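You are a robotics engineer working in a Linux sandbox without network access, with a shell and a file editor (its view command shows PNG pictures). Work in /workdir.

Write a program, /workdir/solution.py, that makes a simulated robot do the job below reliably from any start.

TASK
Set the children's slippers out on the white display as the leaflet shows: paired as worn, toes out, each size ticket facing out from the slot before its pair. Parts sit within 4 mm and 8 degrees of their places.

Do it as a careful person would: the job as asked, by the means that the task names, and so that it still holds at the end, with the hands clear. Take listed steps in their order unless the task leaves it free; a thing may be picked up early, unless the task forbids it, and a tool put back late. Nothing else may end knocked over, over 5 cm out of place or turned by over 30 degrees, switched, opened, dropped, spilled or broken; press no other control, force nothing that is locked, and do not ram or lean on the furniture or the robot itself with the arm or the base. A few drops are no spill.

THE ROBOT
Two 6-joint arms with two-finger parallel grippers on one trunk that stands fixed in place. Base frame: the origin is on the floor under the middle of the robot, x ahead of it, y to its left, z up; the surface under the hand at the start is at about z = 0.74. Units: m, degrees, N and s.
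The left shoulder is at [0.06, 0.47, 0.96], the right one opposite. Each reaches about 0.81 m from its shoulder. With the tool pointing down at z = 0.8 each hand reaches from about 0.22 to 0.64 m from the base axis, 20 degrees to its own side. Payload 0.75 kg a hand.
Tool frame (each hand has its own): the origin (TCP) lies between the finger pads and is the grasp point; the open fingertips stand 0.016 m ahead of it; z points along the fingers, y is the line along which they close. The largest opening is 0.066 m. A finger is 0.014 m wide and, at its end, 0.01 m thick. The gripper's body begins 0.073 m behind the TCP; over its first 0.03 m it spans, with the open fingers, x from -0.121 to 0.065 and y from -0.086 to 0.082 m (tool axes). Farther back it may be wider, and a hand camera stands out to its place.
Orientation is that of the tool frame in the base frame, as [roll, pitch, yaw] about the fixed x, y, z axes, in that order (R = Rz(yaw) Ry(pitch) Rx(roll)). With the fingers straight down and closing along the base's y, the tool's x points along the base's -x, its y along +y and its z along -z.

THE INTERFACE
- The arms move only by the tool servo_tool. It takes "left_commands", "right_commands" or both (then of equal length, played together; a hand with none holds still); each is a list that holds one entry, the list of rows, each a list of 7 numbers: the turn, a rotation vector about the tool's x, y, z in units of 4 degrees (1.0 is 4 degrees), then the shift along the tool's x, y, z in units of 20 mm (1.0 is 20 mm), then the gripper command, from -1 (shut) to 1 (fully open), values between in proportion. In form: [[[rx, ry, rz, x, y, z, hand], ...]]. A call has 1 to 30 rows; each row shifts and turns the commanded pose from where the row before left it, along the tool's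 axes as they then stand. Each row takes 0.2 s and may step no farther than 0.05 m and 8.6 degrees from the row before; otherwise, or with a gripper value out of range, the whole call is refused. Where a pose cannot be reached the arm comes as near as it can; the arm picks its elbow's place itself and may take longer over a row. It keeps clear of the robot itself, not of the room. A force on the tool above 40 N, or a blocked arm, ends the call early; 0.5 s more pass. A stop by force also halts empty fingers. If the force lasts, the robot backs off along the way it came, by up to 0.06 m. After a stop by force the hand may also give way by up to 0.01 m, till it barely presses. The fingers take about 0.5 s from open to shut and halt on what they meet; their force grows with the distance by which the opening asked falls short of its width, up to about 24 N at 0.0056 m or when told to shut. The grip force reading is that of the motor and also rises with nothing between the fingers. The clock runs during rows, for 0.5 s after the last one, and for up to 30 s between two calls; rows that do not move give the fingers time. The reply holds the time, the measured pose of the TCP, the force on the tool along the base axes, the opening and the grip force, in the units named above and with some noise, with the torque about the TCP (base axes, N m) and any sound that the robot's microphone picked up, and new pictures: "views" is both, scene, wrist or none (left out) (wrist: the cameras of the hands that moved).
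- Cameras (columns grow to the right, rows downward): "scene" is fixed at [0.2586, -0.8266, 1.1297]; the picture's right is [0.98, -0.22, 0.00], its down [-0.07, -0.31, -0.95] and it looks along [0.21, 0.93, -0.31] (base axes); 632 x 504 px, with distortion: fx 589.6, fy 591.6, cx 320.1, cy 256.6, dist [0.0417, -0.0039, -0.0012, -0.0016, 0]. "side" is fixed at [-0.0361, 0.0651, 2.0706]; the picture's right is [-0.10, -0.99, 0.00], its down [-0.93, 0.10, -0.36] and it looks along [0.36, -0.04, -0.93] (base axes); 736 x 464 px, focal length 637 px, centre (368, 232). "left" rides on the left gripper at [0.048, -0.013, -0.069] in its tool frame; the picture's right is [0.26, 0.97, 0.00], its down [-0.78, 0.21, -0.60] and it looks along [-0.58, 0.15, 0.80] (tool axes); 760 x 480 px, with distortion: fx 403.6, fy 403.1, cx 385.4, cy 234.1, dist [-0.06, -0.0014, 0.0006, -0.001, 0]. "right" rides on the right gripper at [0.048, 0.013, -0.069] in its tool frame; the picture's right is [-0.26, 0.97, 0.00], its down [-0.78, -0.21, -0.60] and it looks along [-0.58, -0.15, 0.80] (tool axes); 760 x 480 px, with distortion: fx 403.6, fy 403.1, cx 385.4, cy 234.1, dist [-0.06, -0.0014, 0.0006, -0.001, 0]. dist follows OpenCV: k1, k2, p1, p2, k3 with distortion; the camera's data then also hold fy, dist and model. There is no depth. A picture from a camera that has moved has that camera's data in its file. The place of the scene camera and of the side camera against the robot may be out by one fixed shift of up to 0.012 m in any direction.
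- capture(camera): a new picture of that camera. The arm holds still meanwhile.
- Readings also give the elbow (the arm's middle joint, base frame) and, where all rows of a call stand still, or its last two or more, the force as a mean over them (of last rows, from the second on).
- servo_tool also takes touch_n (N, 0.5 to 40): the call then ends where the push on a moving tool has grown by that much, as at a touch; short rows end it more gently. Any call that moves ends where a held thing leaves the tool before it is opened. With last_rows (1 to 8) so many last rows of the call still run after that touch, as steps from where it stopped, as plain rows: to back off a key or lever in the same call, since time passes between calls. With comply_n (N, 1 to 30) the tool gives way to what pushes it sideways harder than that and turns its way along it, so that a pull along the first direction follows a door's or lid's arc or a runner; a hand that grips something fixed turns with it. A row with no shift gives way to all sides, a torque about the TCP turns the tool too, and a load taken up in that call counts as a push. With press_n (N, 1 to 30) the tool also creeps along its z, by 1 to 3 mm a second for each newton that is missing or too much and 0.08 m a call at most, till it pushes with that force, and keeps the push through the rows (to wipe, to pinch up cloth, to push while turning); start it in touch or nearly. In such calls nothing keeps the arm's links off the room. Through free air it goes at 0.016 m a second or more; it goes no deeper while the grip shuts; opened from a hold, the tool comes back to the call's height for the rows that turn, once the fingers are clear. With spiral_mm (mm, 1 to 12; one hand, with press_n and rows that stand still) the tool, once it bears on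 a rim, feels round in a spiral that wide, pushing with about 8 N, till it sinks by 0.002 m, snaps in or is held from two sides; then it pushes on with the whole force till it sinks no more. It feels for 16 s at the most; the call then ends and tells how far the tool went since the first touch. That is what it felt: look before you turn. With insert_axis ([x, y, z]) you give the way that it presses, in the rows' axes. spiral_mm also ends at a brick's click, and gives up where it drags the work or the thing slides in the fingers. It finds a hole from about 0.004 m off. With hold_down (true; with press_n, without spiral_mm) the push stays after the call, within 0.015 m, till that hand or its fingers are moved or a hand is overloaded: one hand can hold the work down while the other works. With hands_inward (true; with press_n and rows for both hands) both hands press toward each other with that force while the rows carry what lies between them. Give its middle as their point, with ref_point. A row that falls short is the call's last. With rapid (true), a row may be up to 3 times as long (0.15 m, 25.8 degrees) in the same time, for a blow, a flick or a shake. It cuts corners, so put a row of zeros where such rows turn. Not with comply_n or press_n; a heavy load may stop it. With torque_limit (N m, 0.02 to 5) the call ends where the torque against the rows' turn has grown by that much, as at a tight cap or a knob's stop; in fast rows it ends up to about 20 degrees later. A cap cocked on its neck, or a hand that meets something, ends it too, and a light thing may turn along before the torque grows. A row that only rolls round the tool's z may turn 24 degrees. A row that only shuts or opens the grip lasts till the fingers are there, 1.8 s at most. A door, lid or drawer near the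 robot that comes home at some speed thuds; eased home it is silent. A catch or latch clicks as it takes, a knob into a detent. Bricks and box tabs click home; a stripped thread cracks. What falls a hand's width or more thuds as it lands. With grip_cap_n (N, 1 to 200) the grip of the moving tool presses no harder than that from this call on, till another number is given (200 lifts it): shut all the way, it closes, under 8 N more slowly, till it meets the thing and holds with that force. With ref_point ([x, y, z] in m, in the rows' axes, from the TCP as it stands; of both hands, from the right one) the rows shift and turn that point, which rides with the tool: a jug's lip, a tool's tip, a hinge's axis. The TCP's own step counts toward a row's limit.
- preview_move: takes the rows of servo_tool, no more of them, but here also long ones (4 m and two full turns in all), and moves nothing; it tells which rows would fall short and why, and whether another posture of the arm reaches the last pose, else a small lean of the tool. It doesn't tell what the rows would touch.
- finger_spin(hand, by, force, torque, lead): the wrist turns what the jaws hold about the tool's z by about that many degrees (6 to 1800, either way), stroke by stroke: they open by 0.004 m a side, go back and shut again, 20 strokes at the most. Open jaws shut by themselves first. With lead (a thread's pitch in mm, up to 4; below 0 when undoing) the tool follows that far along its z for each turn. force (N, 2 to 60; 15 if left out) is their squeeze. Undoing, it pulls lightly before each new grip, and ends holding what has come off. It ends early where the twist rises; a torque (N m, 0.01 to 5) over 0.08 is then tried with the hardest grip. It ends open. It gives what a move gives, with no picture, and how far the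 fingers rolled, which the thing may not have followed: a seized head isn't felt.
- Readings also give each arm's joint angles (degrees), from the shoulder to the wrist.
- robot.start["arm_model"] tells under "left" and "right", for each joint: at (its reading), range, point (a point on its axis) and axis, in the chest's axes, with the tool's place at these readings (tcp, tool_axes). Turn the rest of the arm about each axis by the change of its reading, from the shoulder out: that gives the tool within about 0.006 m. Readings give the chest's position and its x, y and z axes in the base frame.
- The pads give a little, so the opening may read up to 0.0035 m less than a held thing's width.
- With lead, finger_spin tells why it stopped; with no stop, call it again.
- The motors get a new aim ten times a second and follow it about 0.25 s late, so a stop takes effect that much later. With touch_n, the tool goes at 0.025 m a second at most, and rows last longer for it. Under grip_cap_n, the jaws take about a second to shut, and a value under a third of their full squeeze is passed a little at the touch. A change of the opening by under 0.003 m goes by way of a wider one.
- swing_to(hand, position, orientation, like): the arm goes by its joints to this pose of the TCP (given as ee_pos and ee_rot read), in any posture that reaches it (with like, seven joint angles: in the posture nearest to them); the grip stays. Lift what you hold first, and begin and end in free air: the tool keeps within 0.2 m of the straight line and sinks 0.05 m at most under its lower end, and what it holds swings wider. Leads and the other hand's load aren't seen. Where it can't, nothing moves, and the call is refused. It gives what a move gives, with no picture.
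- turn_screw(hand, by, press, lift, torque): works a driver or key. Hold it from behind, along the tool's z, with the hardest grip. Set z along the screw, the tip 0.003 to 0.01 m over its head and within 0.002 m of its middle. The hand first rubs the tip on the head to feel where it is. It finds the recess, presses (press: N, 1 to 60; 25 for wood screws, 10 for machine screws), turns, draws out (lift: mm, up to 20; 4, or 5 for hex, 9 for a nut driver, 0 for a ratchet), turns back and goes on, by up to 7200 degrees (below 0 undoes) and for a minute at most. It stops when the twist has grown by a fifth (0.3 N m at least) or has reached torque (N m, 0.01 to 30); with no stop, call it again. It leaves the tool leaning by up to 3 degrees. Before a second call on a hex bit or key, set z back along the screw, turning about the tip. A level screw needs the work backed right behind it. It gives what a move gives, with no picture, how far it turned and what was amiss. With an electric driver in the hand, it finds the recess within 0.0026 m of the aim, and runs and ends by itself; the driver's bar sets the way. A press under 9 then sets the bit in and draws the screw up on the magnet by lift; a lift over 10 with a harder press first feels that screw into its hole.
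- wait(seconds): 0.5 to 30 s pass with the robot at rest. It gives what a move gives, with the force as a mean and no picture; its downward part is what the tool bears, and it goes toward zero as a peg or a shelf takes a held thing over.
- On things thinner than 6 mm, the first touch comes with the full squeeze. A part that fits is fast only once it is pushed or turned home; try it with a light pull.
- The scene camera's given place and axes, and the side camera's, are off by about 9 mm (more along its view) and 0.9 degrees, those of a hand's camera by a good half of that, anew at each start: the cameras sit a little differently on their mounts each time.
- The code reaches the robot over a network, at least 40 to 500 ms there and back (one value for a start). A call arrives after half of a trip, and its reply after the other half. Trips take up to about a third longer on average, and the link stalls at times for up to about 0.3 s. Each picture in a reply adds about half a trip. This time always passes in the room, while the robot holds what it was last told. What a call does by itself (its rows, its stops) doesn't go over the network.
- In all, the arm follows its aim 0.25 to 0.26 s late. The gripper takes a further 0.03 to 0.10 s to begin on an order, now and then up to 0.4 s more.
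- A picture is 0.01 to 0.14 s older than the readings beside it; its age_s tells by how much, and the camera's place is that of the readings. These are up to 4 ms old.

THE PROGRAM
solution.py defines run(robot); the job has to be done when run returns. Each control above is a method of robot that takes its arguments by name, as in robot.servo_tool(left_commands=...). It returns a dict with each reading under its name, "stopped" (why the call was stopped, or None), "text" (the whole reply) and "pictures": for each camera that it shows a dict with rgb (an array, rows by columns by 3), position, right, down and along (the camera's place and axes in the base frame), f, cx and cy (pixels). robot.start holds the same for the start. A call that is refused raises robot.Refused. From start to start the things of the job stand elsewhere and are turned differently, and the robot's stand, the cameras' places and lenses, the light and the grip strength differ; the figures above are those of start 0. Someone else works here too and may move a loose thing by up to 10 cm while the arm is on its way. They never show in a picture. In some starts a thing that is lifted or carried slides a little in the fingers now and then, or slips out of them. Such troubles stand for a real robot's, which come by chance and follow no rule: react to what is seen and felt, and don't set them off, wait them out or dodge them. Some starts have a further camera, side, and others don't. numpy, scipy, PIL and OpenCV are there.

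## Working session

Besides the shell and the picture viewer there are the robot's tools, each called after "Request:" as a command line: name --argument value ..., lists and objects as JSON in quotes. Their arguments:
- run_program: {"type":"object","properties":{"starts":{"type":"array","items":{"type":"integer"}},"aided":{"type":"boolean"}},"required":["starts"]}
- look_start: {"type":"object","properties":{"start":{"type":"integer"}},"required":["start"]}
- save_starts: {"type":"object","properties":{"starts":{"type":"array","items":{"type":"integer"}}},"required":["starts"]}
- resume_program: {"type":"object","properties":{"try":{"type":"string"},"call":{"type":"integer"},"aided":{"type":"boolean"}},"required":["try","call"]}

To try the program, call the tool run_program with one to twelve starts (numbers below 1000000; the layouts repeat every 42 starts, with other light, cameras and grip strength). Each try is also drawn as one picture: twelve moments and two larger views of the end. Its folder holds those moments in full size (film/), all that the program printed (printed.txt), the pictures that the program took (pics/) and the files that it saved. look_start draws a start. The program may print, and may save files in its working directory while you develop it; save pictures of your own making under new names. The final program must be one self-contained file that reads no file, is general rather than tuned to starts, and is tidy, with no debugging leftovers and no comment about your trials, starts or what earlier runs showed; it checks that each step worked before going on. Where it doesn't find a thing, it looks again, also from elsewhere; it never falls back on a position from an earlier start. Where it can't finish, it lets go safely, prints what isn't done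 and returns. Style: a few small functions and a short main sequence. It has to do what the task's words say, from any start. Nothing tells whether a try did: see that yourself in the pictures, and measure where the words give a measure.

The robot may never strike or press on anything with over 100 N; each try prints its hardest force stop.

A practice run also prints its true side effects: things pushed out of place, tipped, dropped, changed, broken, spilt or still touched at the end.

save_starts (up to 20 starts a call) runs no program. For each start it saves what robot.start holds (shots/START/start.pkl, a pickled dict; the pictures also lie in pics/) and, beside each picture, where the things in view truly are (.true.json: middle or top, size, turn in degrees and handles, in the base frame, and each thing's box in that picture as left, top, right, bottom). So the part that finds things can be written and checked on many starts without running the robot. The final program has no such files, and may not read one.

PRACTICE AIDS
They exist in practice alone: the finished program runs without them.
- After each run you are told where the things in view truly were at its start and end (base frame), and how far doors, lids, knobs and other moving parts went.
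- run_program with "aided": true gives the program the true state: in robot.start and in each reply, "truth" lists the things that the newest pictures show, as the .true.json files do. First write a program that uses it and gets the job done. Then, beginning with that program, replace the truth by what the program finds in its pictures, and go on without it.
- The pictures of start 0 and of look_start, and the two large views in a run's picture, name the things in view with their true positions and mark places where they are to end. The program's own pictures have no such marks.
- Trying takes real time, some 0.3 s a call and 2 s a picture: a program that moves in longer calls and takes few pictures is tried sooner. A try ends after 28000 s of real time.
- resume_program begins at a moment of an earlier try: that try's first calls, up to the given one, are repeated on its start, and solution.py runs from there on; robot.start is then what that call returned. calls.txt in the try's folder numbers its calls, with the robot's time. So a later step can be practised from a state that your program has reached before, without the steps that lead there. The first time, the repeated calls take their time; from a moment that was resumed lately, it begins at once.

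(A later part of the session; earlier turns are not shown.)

```bash
cd /workdir && cat mk.sh && wc -l src/*.py
```

```text
#!/bin/bash
cd /workdir; cat src/[a-y]_*.py dev2.py "$@" > solution.py; python3 -c "import ast;ast.parse(open('solution.py').read())"; python3 -m pyflakes solution.py 2>/dev/null | head
   79 src/a_geometry.py
  168 src/b_arm.py
  207 src/c_vision.py
  126 src/d_things.py
  110 src/e_ways.py
   69 src/f_survey.py
  252 src/g_scene.py
   97 src/h_plan.py
  133 src/i_moves.py
   95 src/k_main.py
 1336 total
```

```bash
cd /workdir && cat src/a_geometry.py src/b_arm.py
```

```text
"""Sets the children's slippers and their size tickets out on the display.

Lengths are in metres and angles in radians, save in the tables marked mm.
"""
import contextlib
import itertools
from collections import Counter, namedtuple

import cv2
import numpy as np
from numpy.linalg import inv, norm
from scipy.interpolate import PchipInterpolator
from scipy.sparse.csgraph import dijkstra
from scipy.spatial.transform import Rotation

MM, DEG = 1e-3, np.pi / 180
UP = np.array([0.0, 0.0, 1.0])
TABLE_Z = 0.74


class Trouble(Exception):
    """A step did not work out."""


# ---------------------------------------------------------------- geometry

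def pose(place=(0, 0, 0), axes=np.eye(3)):
    matrix = np.eye(4)
    matrix[:3, :3], matrix[:3, 3] = axes, place
    return matrix


def turn(axis, angle):
    """Rotation about the x (0), y (1) or z (2) axis."""
    i, j = (axis + 1) % 3, (axis + 2) % 3
    matrix = np.eye(3)
    matrix[i, i] = matrix[j, j] = np.cos(angle)
    matrix[j, i], matrix[i, j] = np.sin(angle), -np.sin(angle)
    return matrix


def apply(frame, points):
    return np.asarray(points) @ frame[:3, :3].T + frame[:3, 3]


def unit(vectors):
    return vectors / (norm(vectors, axis=-1, keepdims=True) + 1e-12)


def heading(frame):
    return np.arctan2(frame[1, 0], frame[0, 0])


def offset(start, end):
    """Shift and rotation vector, in base axes, that lead from one pose to another."""
    rotation = Rotation.from_matrix(end[:3, :3] @ start[:3, :3].T)
    return np.r_[end[:3, 3] - start[:3, 3], rotation.as_rotvec()]


def moved(frame, step):
    """The pose after a shift in base axes, and a rotation vector if one follows."""
    rotation = Rotation.from_rotvec(step[3:]).as_matrix() if len(step) > 3 else np.eye(3)
    return pose(frame[:3, 3] + step[:3], rotation @ frame[:3, :3])


def between(start, end, step=0.02, angle=6 * DEG):
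    """Poses along the straight way, the start left out."""
    way = offset(start, end)
    count = int(max(norm(way[:3]) / step, norm(way[3:]) / angle)) + 1
    return [moved(start, way * (i + 1) / count) for i in range(count)]


def grid(*axes):
    return np.stack(np.meshgrid(*axes, indexing="ij"), -1).reshape(-1, len(axes))


def rim(low, high, z):
    """The line round a level rectangle, counterclockwise."""
    return [(*low, z), (high[0], low[1], z), (*high, z), (low[0], high[1], z), (*low, z)]


# ---------------------------------------------------------------- the arms

SIDES = {"left": 1, "right": -1}
UPPER_ARM, FOREARM, HAND = np.array([0.06, 0.0, 0.3]), 0.3, 0.2
JOINT_LOW = np.array([-120, -60, 24, -115, 12, -170]) * DEG
JOINT_HIGH = np.array([120, 69.3, 150, 115, 122, 170]) * DEG
JOINT_STEP = np.array([3.5, 3.5, 4.5, 6, 6, 7]) * DEG
FULL_OPENING, FINGERTIP = 0.066, 0.018
POINTING_DOWN = np.diag([-1.0, 1.0, -1.0])
# How far the soft joints lie off their command, by weight and by friction, at half a metre's reach.
SAG = np.array([0, 1.0, 0.4, 0, 0, 0]) * DEG
FRICTION = np.array([0.05, 0.7, 0.38, 0.2, 0.25, 0.2]) * DEG
FINE_JOINTS = np.eye(6)[[0, 3, 4]]
TOUCH = 18  # N; more than the joints' friction shows


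def finger_points(opening):
    """Points on each of the two fingers, in the tool frame."""
    back, across, out = grid(np.r_[0:36:4, 40:80:8] * MM, np.linspace(-1, 1, 5), [0, 1]).T
    x = 0.002 + 0.07 * back + across * (0.0045 + 0.26 * back)
    y = opening / 2 + 0.001 + out * (0.0035 + 0.38 * back * (1 - 0.55 * np.abs(across)))
    return [np.c_[x, side * y, FINGERTIP - back] for side in (1, -1)]


BODY = np.vstack([grid(np.linspace(-28, 28, 5), np.linspace(-82, 82, 13), [-74, -108]),
                  grid(np.linspace(32, 68, 4), np.linspace(-30, 30, 6), [-62, -88]),
                  grid(np.linspace(-121, -60, 5), np.linspace(-35, 35, 6), [-90, -140])]) * MM


def gripper_points(opening):
    return np.vstack(finger_points(opening) + [BODY])


def camera_frame(picture):
    left, _, right = np.linalg.svd(np.c_[picture["right"], picture["down"], picture["along"]])
    return pose(picture["position"], left @ right)


class Arm:
    """One arm. Poses are true ones: the calibrated error of its readings is taken out."""

    def __init__(self, robot, side):
        self.robot, self.side, self.reply, self.other = robot, side, robot.start, None
        self.home = pose([0.28, 0.54 * SIDES[side], 1.03], POINTING_DOWN)
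        self.load = self.held = None  # the thing in the fingers, and its pose in the tool frame
        self.shoulder = np.array([0.06, 0.47 * SIDES[side], 0.96])
        self.errors = np.zeros(12)  # of the six joint readings, then of the camera's mount
        self.white = np.zeros(3, np.float32)  # the log colour of the deck in its camera
        self.lens_mount = inv(self.reading()) @ camera_frame(robot.start["pictures"][side])
        self.aim = self.forward(self.inverse(self.reading()) - 0.6 * SAG)  # the pose commanded
        self.goal, self.opening = self.reading(), FULL_OPENING  # the true pose that this is meant to give
        self.sense, self.lead = np.zeros(6), np.zeros(6)  # the way each joint last turned, and its learnt lag
        self.adrift = False  # whether the robot has changed the commanded pose by itself

    def forward(self, q):
        waist = turn(2, q[0])
        forearm = waist @ turn(1, q[1] + q[2])
        axes = forearm @ turn(2, q[3]) @ turn(1, q[4]) @ turn(2, q[5])
        wrist = self.shoulder + waist @ turn(1, q[1]) @ UPPER_ARM + FOREARM * forearm[:, 2]
        return pose(wrist + HAND * axes[:, 2], axes)

    def inverse(self, tool):
        """Joint angles for a pose; where it is out of reach, the elbow comes out straight."""
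        wrist = tool[:3, 3] - HAND * tool[:3, 2] - self.shoulder
        upper, kink = norm(UPPER_ARM), np.arctan2(UPPER_ARM[0], UPPER_ARM[2])
        bend = np.arccos(np.clip((wrist @ wrist - upper ** 2 - FOREARM ** 2) / (2 * upper * FOREARM), -1, 1))
        waist = np.arctan2(wrist[1], wrist[0])
        lift = (np.arctan2(norm(wrist[:2]), wrist[2])
                - np.arctan2(FOREARM * np.sin(bend), upper + FOREARM * np.cos(bend)))
        rest = (turn(2, waist) @ turn(1, lift + bend)).T @ tool[:3, :3]
        return np.array([waist, lift - kink, bend + kink, np.arctan2(rest[1, 2], rest[0, 2]),
                         np.arccos(np.clip(rest[2, 2], -1, 1)), np.arctan2(rest[2, 1], -rest[2, 0])])

    def reaches(self, tool):
        q = self.inverse(tool) - self.errors[:6]
        return bool(np.all(q > JOINT_LOW) and np.all(q < JOINT_HIGH))

    def sweep(self, start, end):
        """Poses along the way that turns all joints evenly, the start left out."""
        first, last = self.inverse(start), self.inverse(end)
        count = int(np.abs((last - first) / JOINT_STEP).max()) + 1
        return [self.forward(q) for q in np.linspace(first, last, count + 1)[1:]]

    def read(self, name):
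        return self.reply[f"{self.side}_{name}"]

    def reading(self):
        return pose(self.read("ee_pos"), Rotation.from_euler("xyz", self.read("ee_rot"), degrees=True).as_matrix())

    def joints(self):
        signs = np.where([1, 0, 0, 1, 0, 1], -SIDES[self.side], 1)
        return np.delete(self.read("joint angles"), 2) * DEG * signs

    def correction(self, q, errors):
        return self.forward(q + errors[:6]) @ inv(self.forward(q))

    @property
    def tool(self):
        return self.correction(self.joints(), self.errors) @ self.reading()

    def camera(self, q, given, errors):
        """The true pose of the hand camera, from the one that came with its picture."""
        return self.correction(q, errors) @ given @ moved(np.eye(4), errors[6:])

    def aim_for(self, tool):
        """The pose to command next, so that the tool comes to this one."""
        q, load = self.inverse(tool), np.ones(6)
        load[1] = norm((tool[:3, 3] - self.shoulder)[:2]) / 0.5
        self.sense, self.goal = np.clip(self.sense + (q - self.inverse(self.goal)) / (0.3 * DEG), -1, 1), tool
        return self.forward(q - self.errors[:6] + self.lead + load * (FRICTION * self.sense - SAG))

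    def follow(self, tools, rest=0, **options):
        """Moves through these poses. Tells whether it got through without a stop."""
        rows, grip = [], self.opening / FULL_OPENING * 2 - 1
        for tool in tools:
            for aim in between(self.aim, self.aim_for(tool), 0.045, 8.3 * DEG):
                step = offset(np.eye(4), inv(self.aim) @ aim)
                rows.append([*(step[3:] / (4 * DEG)).tolist(), *(step[:3] / 0.02).tolist(), grip])
                self.aim = aim
        rows += [[0.0] * 6 + [grip]] * rest
        for first in range(0, len(rows), 30):
            self.reply = self.robot.servo_tool(**{f"{self.side}_commands": [rows[first:first + 30]]}, **options)
            if self.reply["stopped"] or "press_n" in options:
                self.aim, self.adrift = self.aim_for(self.tool), True
                return False
        return True

    def realign(self):
        """Sets the commanded pose anew where it is no longer known; the hand is in free air."""
        if self.adrift:
            angles = Rotation.from_matrix(self.aim[:3, :3]).as_euler("xyz", degrees=True)
            with contextlib.suppress(self.robot.Refused):
                self.reply = self.robot.swing_to(hand=self.side, position=self.aim[:3, 3].tolist(),
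                                                 orientation=angles.tolist(), like=list(self.read("joint angles")))
                self.adrift = False

    def go(self, tools, **options):
        if not self.follow(tools, **options):
            raise Trouble(f"the {self.side} arm was stopped: {self.reply['stopped']}")

    def slide(self, tool, step=0.012):
        self.go(between(self.goal, tool, step))

    def approach(self, tool, away, gaps, **options):
        """Comes to a pose from one direction, and learns the joints' lag at these mm before it."""
        for gap in gaps:
            self.slide(moved(tool, gap * MM * away))
            self.lead += 0.7 * np.clip(self.inverse(self.goal) - self.inverse(self.tool), -2 * DEG, 2 * DEG)
        return self.follow(between(self.goal, tool, 0.012), **options)

    def trim(self, ways, within, point=(0, 0, 0)):
        """Brings a point of the tool onto its goal along some directions, by the joints that stick least."""
        q, target = self.inverse(self.goal), apply(self.goal, point)
        slopes = np.array([ways @ (apply(self.forward(q + 1e-4 * joint), point) - target) / 1e-4 for joint in FINE_JOINTS])
        for _ in range(6):
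            error = ways @ (target - apply(self.tool, point))
            if norm(error) < within:
                return True
            self.lead += 0.7 * np.clip(error, -0.003, 0.003) @ np.linalg.pinv(slopes) @ FINE_JOINTS
            self.go([self.goal])
        return False

    def grip(self, opening, **options):
        self.opening = float(np.clip(opening, 0, FULL_OPENING))
        self.follow([], rest=2, **options)
        return self.read("grip_width")
```

```bash
cd /workdir && cat src/c_vision.py src/d_things.py
```

```text
# ---------------------------------------------------------------- pictures

class View:
    """A hand camera's picture with the place it was taken from."""

    def __init__(self, picture, frame):
        self.rgb, self.frame = np.asarray(picture["rgb"], np.uint8), frame
        self.lens = np.array([[picture["f"], 0, picture["cx"]],
                              [0, picture.get("fy", picture["f"]), picture["cy"]], [0, 0, 1.0]])
        self.dist = np.array(picture.get("dist", np.zeros(5)), float)
        self.shade = cv2.GaussianBlur(np.log(self.rgb.astype(np.float32) + 15), (0, 0), 0.8)
        self.free = np.zeros(self.rgb.shape[:2], np.uint8)
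        self.free[3:-3, 3:-3] = 1

    @property
    def eye(self):
        return self.frame[:3, 3]

    def hide(self, points, margin=9):
        """Takes the outline round these points out of the picture."""
        pixels = self.project(points, limit=3.0)
        pixels = pixels[pixels[:, 0] > -9000].astype(np.int32)
        if len(pixels) > 2:
            hull = cv2.convexHull(pixels)
            cv2.fillConvexPoly(self.free, hull, 0)
            cv2.polylines(self.free, [hull], True, 0, 2 * margin)

    def project(self, points, limit=1.3):
        local = (points - self.eye) @ self.frame[:3, :3]
        x, y = np.moveaxis(local[..., :2] / np.maximum(local[..., 2:], 1e-6), -1, 0)
        k1, k2, p1, p2, _ = self.dist
        square = np.minimum(x * x + y * y, 1.7)
        scale = 1 + k1 * square + k2 * square ** 2
        plane = np.stack([x * scale + 2 * p1 * x * y + p2 * (square + 2 * x * x),
                          y * scale + p1 * (square + 2 * y * y) + 2 * p2 * x * y], -1)
        pixels = plane * np.diag(self.lens)[:2] + self.lens[:2, 2]
        return np.where((np.hypot(x, y) < limit)[..., None], pixels, -9999).astype(np.float32)

    def sample(self, points):
        """Log colours at a table of points, and which of them are in sight."""
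        pixels = self.project(points)
        return (cv2.remap(self.shade, pixels, None, cv2.INTER_LINEAR),
                cv2.remap(self.free, pixels, None, cv2.INTER_NEAREST) > 0)

    def slopes(self, pixels):
        return cv2.undistortPoints(np.reshape(pixels, (-1, 1, 2)).astype(float), self.lens, self.dist)[:, 0]

    def rays(self, pixels):
        slopes = self.slopes(pixels)
        return unit(np.c_[slopes, np.ones(len(slopes))] @ self.frame[:3, :3].T)

    def on_level(self, rays, z):
        return self.eye + rays * (z - self.eye[2]) / np.minimum(rays[:, 2:], -0.05)


def find_edges(view, points, normals, darker, reach):
    """How far along its normal an edge lies from each point, and how sure that is.

    Where darker is set, only those edges count that turn darker along the normal.
    """
    pixel = norm(points - view.eye, axis=1) / view.lens[0, 0]
    span = np.maximum(reach, 2.5 * pixel)[:, None]
    steps = np.linspace(-1, 1, 31) * span
    shade, seen = view.sample(points[:, None] + steps[..., None] * normals[:, None])
    change = np.gradient(shade, axis=1)
    slope = np.where(darker[:, None], np.maximum(-change[..., :2].sum(2), 0), norm(change, axis=2)) * pixel[:, None] / (span / 15)
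    peaks = (slope[:, 1:-1] >= slope[:, :-2]) & (slope[:, 1:-1] > slope[:, 2:])
    rated = peaks * np.minimum(slope[:, 1:-1], 0.3) * np.exp(-np.linspace(-1.2, 1.2, 29) ** 2)
    rows, best = np.arange(len(points)), rated.argmax(1) + 1
    before, peak, after = (slope[rows, best + i] for i in (-1, 0, 1))
    fraction = np.clip((after - before) / (4 * peak - 2 * before - 2 * after + 1e-9), -0.5, 0.5)
    sure = np.clip(peak / 0.08 - 0.25, 0, 1) * peaks.any(1)
    return steps[rows, best] + fraction * span[:, 0] / 15, sure, seen.all(1), pixel


class Loft:
    """A smooth body, given as rings of points; its edges are its outline as seen."""

    def __init__(self, rings):
        self.points = rings
        around = np.roll(rings, -1, 1) - np.roll(rings, 1, 1)
        self.normals = unit(np.cross(around, np.gradient(rings, axis=0)))

    def edges(self, eye):
        facing = np.sum(unit(eye - self.points) * self.normals, -1)
        both, found = np.dstack([self.points, self.normals, facing]), []
        for one, other in ((both[1:], both[:-1]), (both, np.roll(both, 1, 1))):
            crossing = one[..., 6] * other[..., 6] < 0
            one, other = one[crossing], other[crossing]
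            found.append(one + (other - one) * one[:, 6:] / (one[:, 6:] - other[:, 6:]))
        found = np.vstack(found)
        return found[:, :3], unit(found[:, 3:6]), np.zeros(len(found), bool)


class Wire:
    """Straight edges, given as lines through corners in mm. A bright face lies to their left."""

    def __init__(self, lines, step):
        points, ways = [], []
        for line in lines:
            for start, end in zip(np.array(line[:-1]) * MM, np.array(line[1:]) * MM):
                count = int(norm(end - start) / (step * MM)) + 2
                points.append(start + (np.arange(count)[:, None] + 0.5) / count * (end - start))
                ways.append(np.tile(unit(end - start), (count, 1)))
        self.points, self.ways = np.vstack(points), np.vstack(ways)

    def edges(self, eye):
        return self.points, unit(np.cross(self.ways, eye - self.points)), np.ones(len(self.points), bool)


class Card:
    """A box standing on its frame's origin, with a bright label on the face toward -x; sizes in mm."""

    def __init__(self, size, label):
        half, parts = np.array(size) / 2, []
        for along, one, other in ((1, 2, 0), (2, 0, 1)):
            for a, b in grid((1, -1), (1, -1)):
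                faces, way = np.eye(3)[[one, other]] * [[a], [b]], np.eye(3)[along] * half
                middle = faces.sum(0) * half + half * UP
                parts.append((Wire([[middle - way, middle + way]], 2), faces))
        corners = [(-half[0], y, z) for y, z, _ in rim(*label, 0)][::-1]
        for side, step in zip(zip(corners, corners[1:]), (0.5, 2, 0.5, 2)):
            parts.append((Wire([side], step), [[-1, 0, 0], [0, 0, 0]]))
        self.points, self.ways = (np.vstack([getattr(wire, name) for wire, _ in parts]) for name in ("points", "ways"))
        self.faces = np.vstack([np.tile(faces, (len(wire.points), 1, 1)) for wire, faces in parts])

    def edges(self, eye):
        facing = np.sort(np.einsum("nki,ni->nk", self.faces, unit(eye - self.points)), axis=1)
        shown = (facing[:, 1] > 0) & ((facing[:, 0] <= 0) | (facing[:, 0] > 0.4))
        return self.points[shown], unit(np.cross(self.ways, eye - self.points))[shown], ~self.faces[shown, 1].any(1)


def edge_misses(shape, frame, views, reach, relief):
    """For each edge point in sight: place, normal, distance to the edge seen, sureness, pixel size.

    Also tells how many there would be if nothing stood in front of them.
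    """
    found, offered = [np.zeros((0, 9))], 0
    for view in views:
        points, normals, darker = shape.edges(apply(inv(frame), view.eye))
        points, normals = apply(frame, points), normals @ frame[:3, :3].T
        shown = view.sample(points[None])[1][0]
        offered += shown.sum()
        if relief is not None:
            shown[shown] = relief.in_sight(points[shown], view.eye)
        if shown.any():
            miss, sure, seen, pixel = find_edges(view, points[shown], normals[shown], darker[shown], reach)
            found.append(np.c_[points[shown], normals[shown], miss, sure, pixel][seen])
    return np.vstack(found), offered


Fit = namedtuple("Fit", "frame support")
STANDING = np.r_[0.02, 0.02, 0.0007, 0.2 * DEG, 0.2 * DEG, 20 * DEG]
LOOSE = np.r_[0.02, 0.02, 0.01, np.full(3, 15 * DEG)]


def fit(shape, start, views, reaches, relief=None, spread=STANDING):
    """Moves a shape onto its edges, sought within each of the reaches (mm) in turn.

    Spread tells how freely it shifts and turns; support is the share of its edges that are met.
    """
    frame = start
    for reach in reaches:
        found, offered = edge_misses(shape, frame, views, reach * MM, relief)
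        points, normals, (miss, sure, pixel) = found[:, :3], found[:, 3:6], found[:, 6:].T
        slopes = np.c_[normals, np.cross(points - frame[:3, 3], normals)] * spread
        step, gone = np.zeros(6), offset(start, frame) / spread
        for _ in range(4):
            weighted = slopes.T * sure / ((0.3 * reach * MM + pixel) ** 2 + (miss - slopes @ step) ** 2) / 8
            step = np.linalg.solve(weighted @ slopes + np.eye(6), weighted @ miss - gone)
        frame = moved(frame, step * spread)
    met = sure * np.exp(-((miss - slopes @ step) / (min(0.7, reach ** 2 / 5) * MM + pixel)) ** 2)
    return Fit(frame, met.sum() / (max(len(met), 0.75 * offered) + 10))


MAP_CELL, MAP_X, MAP_Y = 0.004, np.arange(0.2, 0.9, 0.004), np.arange(-0.68, 0.68, 0.004)


def mosaic(views, z):
    """The table from above: what most of the steep views show at this height."""
    points = grid(MAP_X, MAP_Y, [z]).reshape(len(MAP_X), len(MAP_Y), 3)
    layers = []
    for view in views:
        shade, seen = view.sample(points)
        layers.append(np.where((seen & (unit(view.eye - points)[..., 2] > 0.6))[..., None], shade, np.inf))
    layers = np.sort(layers, axis=0)
    middle = np.take_along_axis(layers, np.isfinite(layers).sum(0, keepdims=True) // 2, 0)[0]
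    return np.where(np.isfinite(middle), middle, np.median(middle[np.isfinite(middle[..., 0])], axis=0))


def search(picture, patches, yaws):
    """The place on the table where a mosaic best shows a pattern.

    Each patch is two corners in mm, and weights for the mean log colour between them.
    """
    best, reach = (-np.inf, None), np.arange(-110, 111) * MAP_CELL / MM
    for yaw in yaws:
        spots = (grid(reach, reach) @ turn(2, yaw)[:2, :2]).reshape(len(reach), len(reach), 2)
        masks = [np.all((spots >= low) & (spots < high), axis=2) for low, high, _ in patches]
        kernel = sum(mask[..., None] * np.array(patch[2]) / mask.sum() for mask, patch in zip(masks, patches))
        score = sum(cv2.filter2D(picture[..., k], -1, kernel[..., k], borderType=cv2.BORDER_REPLICATE) for k in range(3))
        i, j = np.unravel_index(score.argmax(), score.shape)
        if score[i, j] > best[0]:
            best = score[i, j], pose([MAP_X[i], MAP_Y[j], TABLE_Z], turn(2, yaw))
    return best[1]


# ---------------------------------------------------------------- the things

# Shape of a right slipper in mm, toe along x: length, sole height, degrees that it is askew when
# set straight, roundness of the heel's back, squareness of the section at heel and vamp, then half
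# widths and heights at the stations below.
Kind = namedtuple("Kind", "length sole skew back square widths heights")
WIDTH_STATIONS = [-1, -0.7, -0.35, 0, 0.35, 0.7, 1]
HEIGHT_STATIONS = [-1, -0.75, -0.4, -0.24, -0.12, 0.15, 0.5, 0.8, 1]
KINDS = {
    "pink": Kind(139, 9.1, -3, 0.31, (2.7, 2.8), (26.5, 29.3, 26.3, 27.1, 29.9, 34, 31.1),
                 (17.9, 17.2, 21.6, 33, 43, 39.6, 34.7, 34.3, 29.1)),
    "purple": Kind(150, 6.3, -2.5, 0.08, (5.2, 2.7), (32.8, 32.5, 27.7, 29.1, 33, 38.4, 35.6),
                   (51.5, 50.2, 44.7, 47.1, 47, 43.1, 40.7, 40.4, 35.4)),
    "black": Kind(161, 8.2, -1.8, 0.11, (3.7, 2.4), (30.5, 33.6, 28.2, 30.4, 34.5, 39.7, 36.4),
                  (59.1, 55.6, 48.4, 49.8, 51.5, 46.8, 44.8, 44.5, 38.9)),
    "grey": Kind(172, 11.4, -0.8, 0.09, (4.8, 2.8), (36.9, 36, 30.2, 32.4, 36.1, 42, 38.2),
                 (61.9, 58.9, 56.6, 55.9, 56.2, 54.9, 46.7, 45.1, 41.7)),
}
FEET = {"right": 1, "left": -1}


def slipper_rings(kind, foot, stations=45, around=28):
    along = -np.cos(np.linspace(0.03, np.pi - 0.03, stations))[:, None]
    angle = (np.arange(around) + 0.5) * 2 * np.pi / around
    cos, sin = np.cos(angle), np.sin(angle)
    power = np.where(sin > 0, 2 / np.interp(along, [-0.3, 0], kind.square), 0.45)
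    width = (1 - along ** 2) ** 0.42 * PchipInterpolator(WIDTH_STATIONS, kind.widths)(along)
    ends = (1 - along ** 2) ** np.where(along < 0, kind.back, 0.3)
    dome = ends * (PchipInterpolator(HEIGHT_STATIONS, kind.heights)(along) - kind.sole)
    y = width * np.sign(cos) * np.abs(cos) ** power + FEET[foot] * 1.4 * np.maximum(along - 0.3, 0) ** 2
    z = kind.sole + np.where(sin > 0, dome, -kind.sole) * np.abs(sin) ** power
    return np.dstack([np.broadcast_to(along * kind.length / 2, y.shape), y, z]) * MM


SLIPPERS = {(kind, foot): Loft(slipper_rings(KINDS[kind], foot)) for kind in KINDS for foot in FEET}
DISC = np.array([-0.036, 0.0, 0.013])  # green in a right slipper, red in a left one
# Log colours against the white of the deck.
SLIPPER_COLOURS = {"pink": (-0.06, -0.31, -0.27), "purple": (-0.78, -0.81, -0.7),
                   "black": (-1.31, -1.35, -1.39), "grey": (-0.42, -0.44, -0.44)}
TICKET_COLOURS = {"pink": (-0.52, -0.85, -0.79), "purple": (-0.84, -1.02, -0.66),
                  "black": (-1.63, -1.71, -1.71), "grey": (-0.92, -0.96, -0.94)}


def block(low, high):
    """Points on the top of a box given in mm."""
    return grid(*(np.linspace(a, b, int((b - a) / 2) + 2) for a, b in zip(low[:2], high[:2])), [high[2]]) * MM


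def framed(middle, half, band, weights):
    """Patches that rate a rectangle against the band round it."""
    (a, b), weights = half, np.array(weights, float)
    patches = [((-a, -b), (a, b), 4), ((-a - band, -b), (-a, b), -1), ((a, -b), (a + band, b), -1),
               ((-a, -b - band), (a, -b), -1), ((-a, b), (a, b + band), -1)]
    return [(np.add(low, middle), np.add(high, middle), share * weights) for low, high, share in patches]


# The display's frame: on the table under the middle of its front face, x to the back.
DECK_Z, SLOT_X, SLOT_TOP, SLOT_FLOOR = 0.029, -0.0068, 0.018, 0.004
BAYS = {"pink": 237, "purple": 79, "black": -79, "grey": -237}
DIVIDERS = (-316, -158, 0, 158, 316)
LEAFLET = np.array([[x, y, min(280, 1.73 * (x - 200))] for x, y in grid(range(200, 400, 2), range(-280, 280, 2))]) * MM
DISPLAY_TOP = np.vstack([block((0, -317.5), (185, 317.5, 29)), block((185, -317.5), (190, 317.5, 57.5)), LEAFLET]
                        + [block((2, y - 1.5), (185, y + 1.5, 38)) for y in DIVIDERS]
                        + [block((-12.6, y - 30), (0, y + 30, 18)) for y in BAYS.values()])
DISPLAY_PATTERN = framed((92, 0), (92, 317), 24, (1, 0, 0)) + framed((204, 0), (8, 312), 16, (1, -1, 0))
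SLOT_LINES = {kind: [[(0, y + 30, 18.2), (-12.6, y + 30, 18.2), (-12.6, y - 30, 18.2), (0, y - 30, 18.2)],
                     rim((-9.1, y - 25.9), (-4.6, y + 25.9), 17.9)[::-1]] for kind, y in BAYS.items()}
DECK_LINES = [rim((1.9, y - 1.4), (182, y + 1.4), 37.9) for y in DIVIDERS] + [
    [(0, 317.5, 29), (0, -317.5, 29)],
    [(185.4, y, z) for y, z in ((-309.4, 40.4), (309.4, 40.4), (309.4, 56.3), (-309.4, 56.3), (-309.4, 40.4))]]
DISPLAY_EDGES = Wire(DECK_LINES + sum(SLOT_LINES.values(), []), 6)

# The tray's frame: on the table under its middle, y along it.
TRAY_FLOOR, TRAY_INSIDE = 0.004, np.array([0.0935, 0.396])
TRAY_TOP = np.vstack([block((x - 2, -400), (x + 2, 400, 26)) for x in (-95.5, 95.5)]
                     + [block((-97.5, y - 2), (97.5, y + 2, 26)) for y in (-398, 398)]
                     + [block((-97.5, -400), (97.5, 400, 4))])
TRAY_PATTERN = framed((0, 0), (97, 400), 16, (1, 0, -1))
TRAY_EDGES = Wire([rim((-97.5, -400), (97.5, 400), 26), rim((-93.5, -396), (93.5, 396), 26)[::-1]], 8)

# Other things stand beyond the tray's ends.
NEIGHBOURS = np.vstack([block((-150, 420), (100, 600, 35)), block((-150, -700), (500, -500, 62))])

# A ticket's frame: in the middle of its lower edge, the print toward -x. The holder's is turned alike.
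TICKET = Card((3, 50, 42), ((-21.3, 14.7), (21.3, 26.85)))
TICKET_GROUND = grid([-1.5], [-22, -20, -18, 18, 20, 22], [30, 33, 36, 39]) * MM
TICKET_SIZE = grid([-1.5], np.arange(-14, 14.1, 0.5), [31, 33, 35, 37]).reshape(-1, 4, 3) * MM
HOLDER_SLOTS = [pose([x * MM, 0, 0.006]) for x in (-54, -18, 18, 54)]
HOLDER_TOP = np.vstack([block((-72, -40), (72, 40, 6))] + [block((x - 6, -30), (x + 6, 30, 20)) for x in (-54, -18, 18, 54)])
HOLDER_PATTERN = framed((-10, 0), (72, 40), 16, (1, 0, -1))
HOLDER_EDGES = Wire([rim((-72, -40), (72, 40), 6)] + [rim((x - 6.3, -30), (x + 6.3, 30), 20) for x in (-54, -18, 18, 54)], 3)

TICKETS = [(kind, "ticket") for kind in KINDS]
SHAPES = {**SLIPPERS, **dict.fromkeys(TICKETS, TICKET)}
SKINS = {(kind, foot): slipper_rings(KINDS[kind], foot, 120, 100).reshape(-1, 3) for kind, foot in SLIPPERS}
SKINS.update(dict.fromkeys(TICKETS, grid((-1.5, 1.5), np.linspace(-25, 25, 26), np.linspace(0, 42, 22)) * MM))

# What may stand on the table before anything has been seen.
CLUTTER = np.array([[x, y, np.clip(TABLE_Z + 1.73 * (x - 0.685), 0.82, 1.03)]
                    for x, y in grid(np.arange(0.26, 1.0, 0.005), np.arange(-0.85, 0.85, 0.005))])


class Relief:
    """A map of how high the things on the table stand."""
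    CORNER, CELL, SHAPE = np.array([0.0, -0.9]), 0.0025, (440, 720)

    def __init__(self, clouds):
        heights = np.full(self.SHAPE, TABLE_Z, np.float32)
        for points in clouds:
            np.maximum.at(heights, self.cells(points), points[:, 2].astype(np.float32))
        self.tight = cv2.morphologyEx(heights, cv2.MORPH_CLOSE, np.ones((3, 3)))
        self.wide = cv2.dilate(heights, np.ones((7, 7)))

    def cells(self, points):
        return tuple(np.clip((points[:, :2] - self.CORNER) / self.CELL, 0, np.array(self.SHAPE) - 1).astype(int).T)

    def clearance(self, frame, points, wide=False):
        points = apply(frame, points)
        return (points[:, 2] - (self.wide if wide else self.tight)[self.cells(points)]).min()

    def in_sight(self, points, eye):
        along = points[:, None] + unit(eye - points)[:, None] * np.arange(0.005, 0.11, 0.005)[:, None]
        along = along.reshape(-1, 3)
        return (along[:, 2] > self.tight[self.cells(along)] - 0.001).reshape(len(points), 21).all(1)
```

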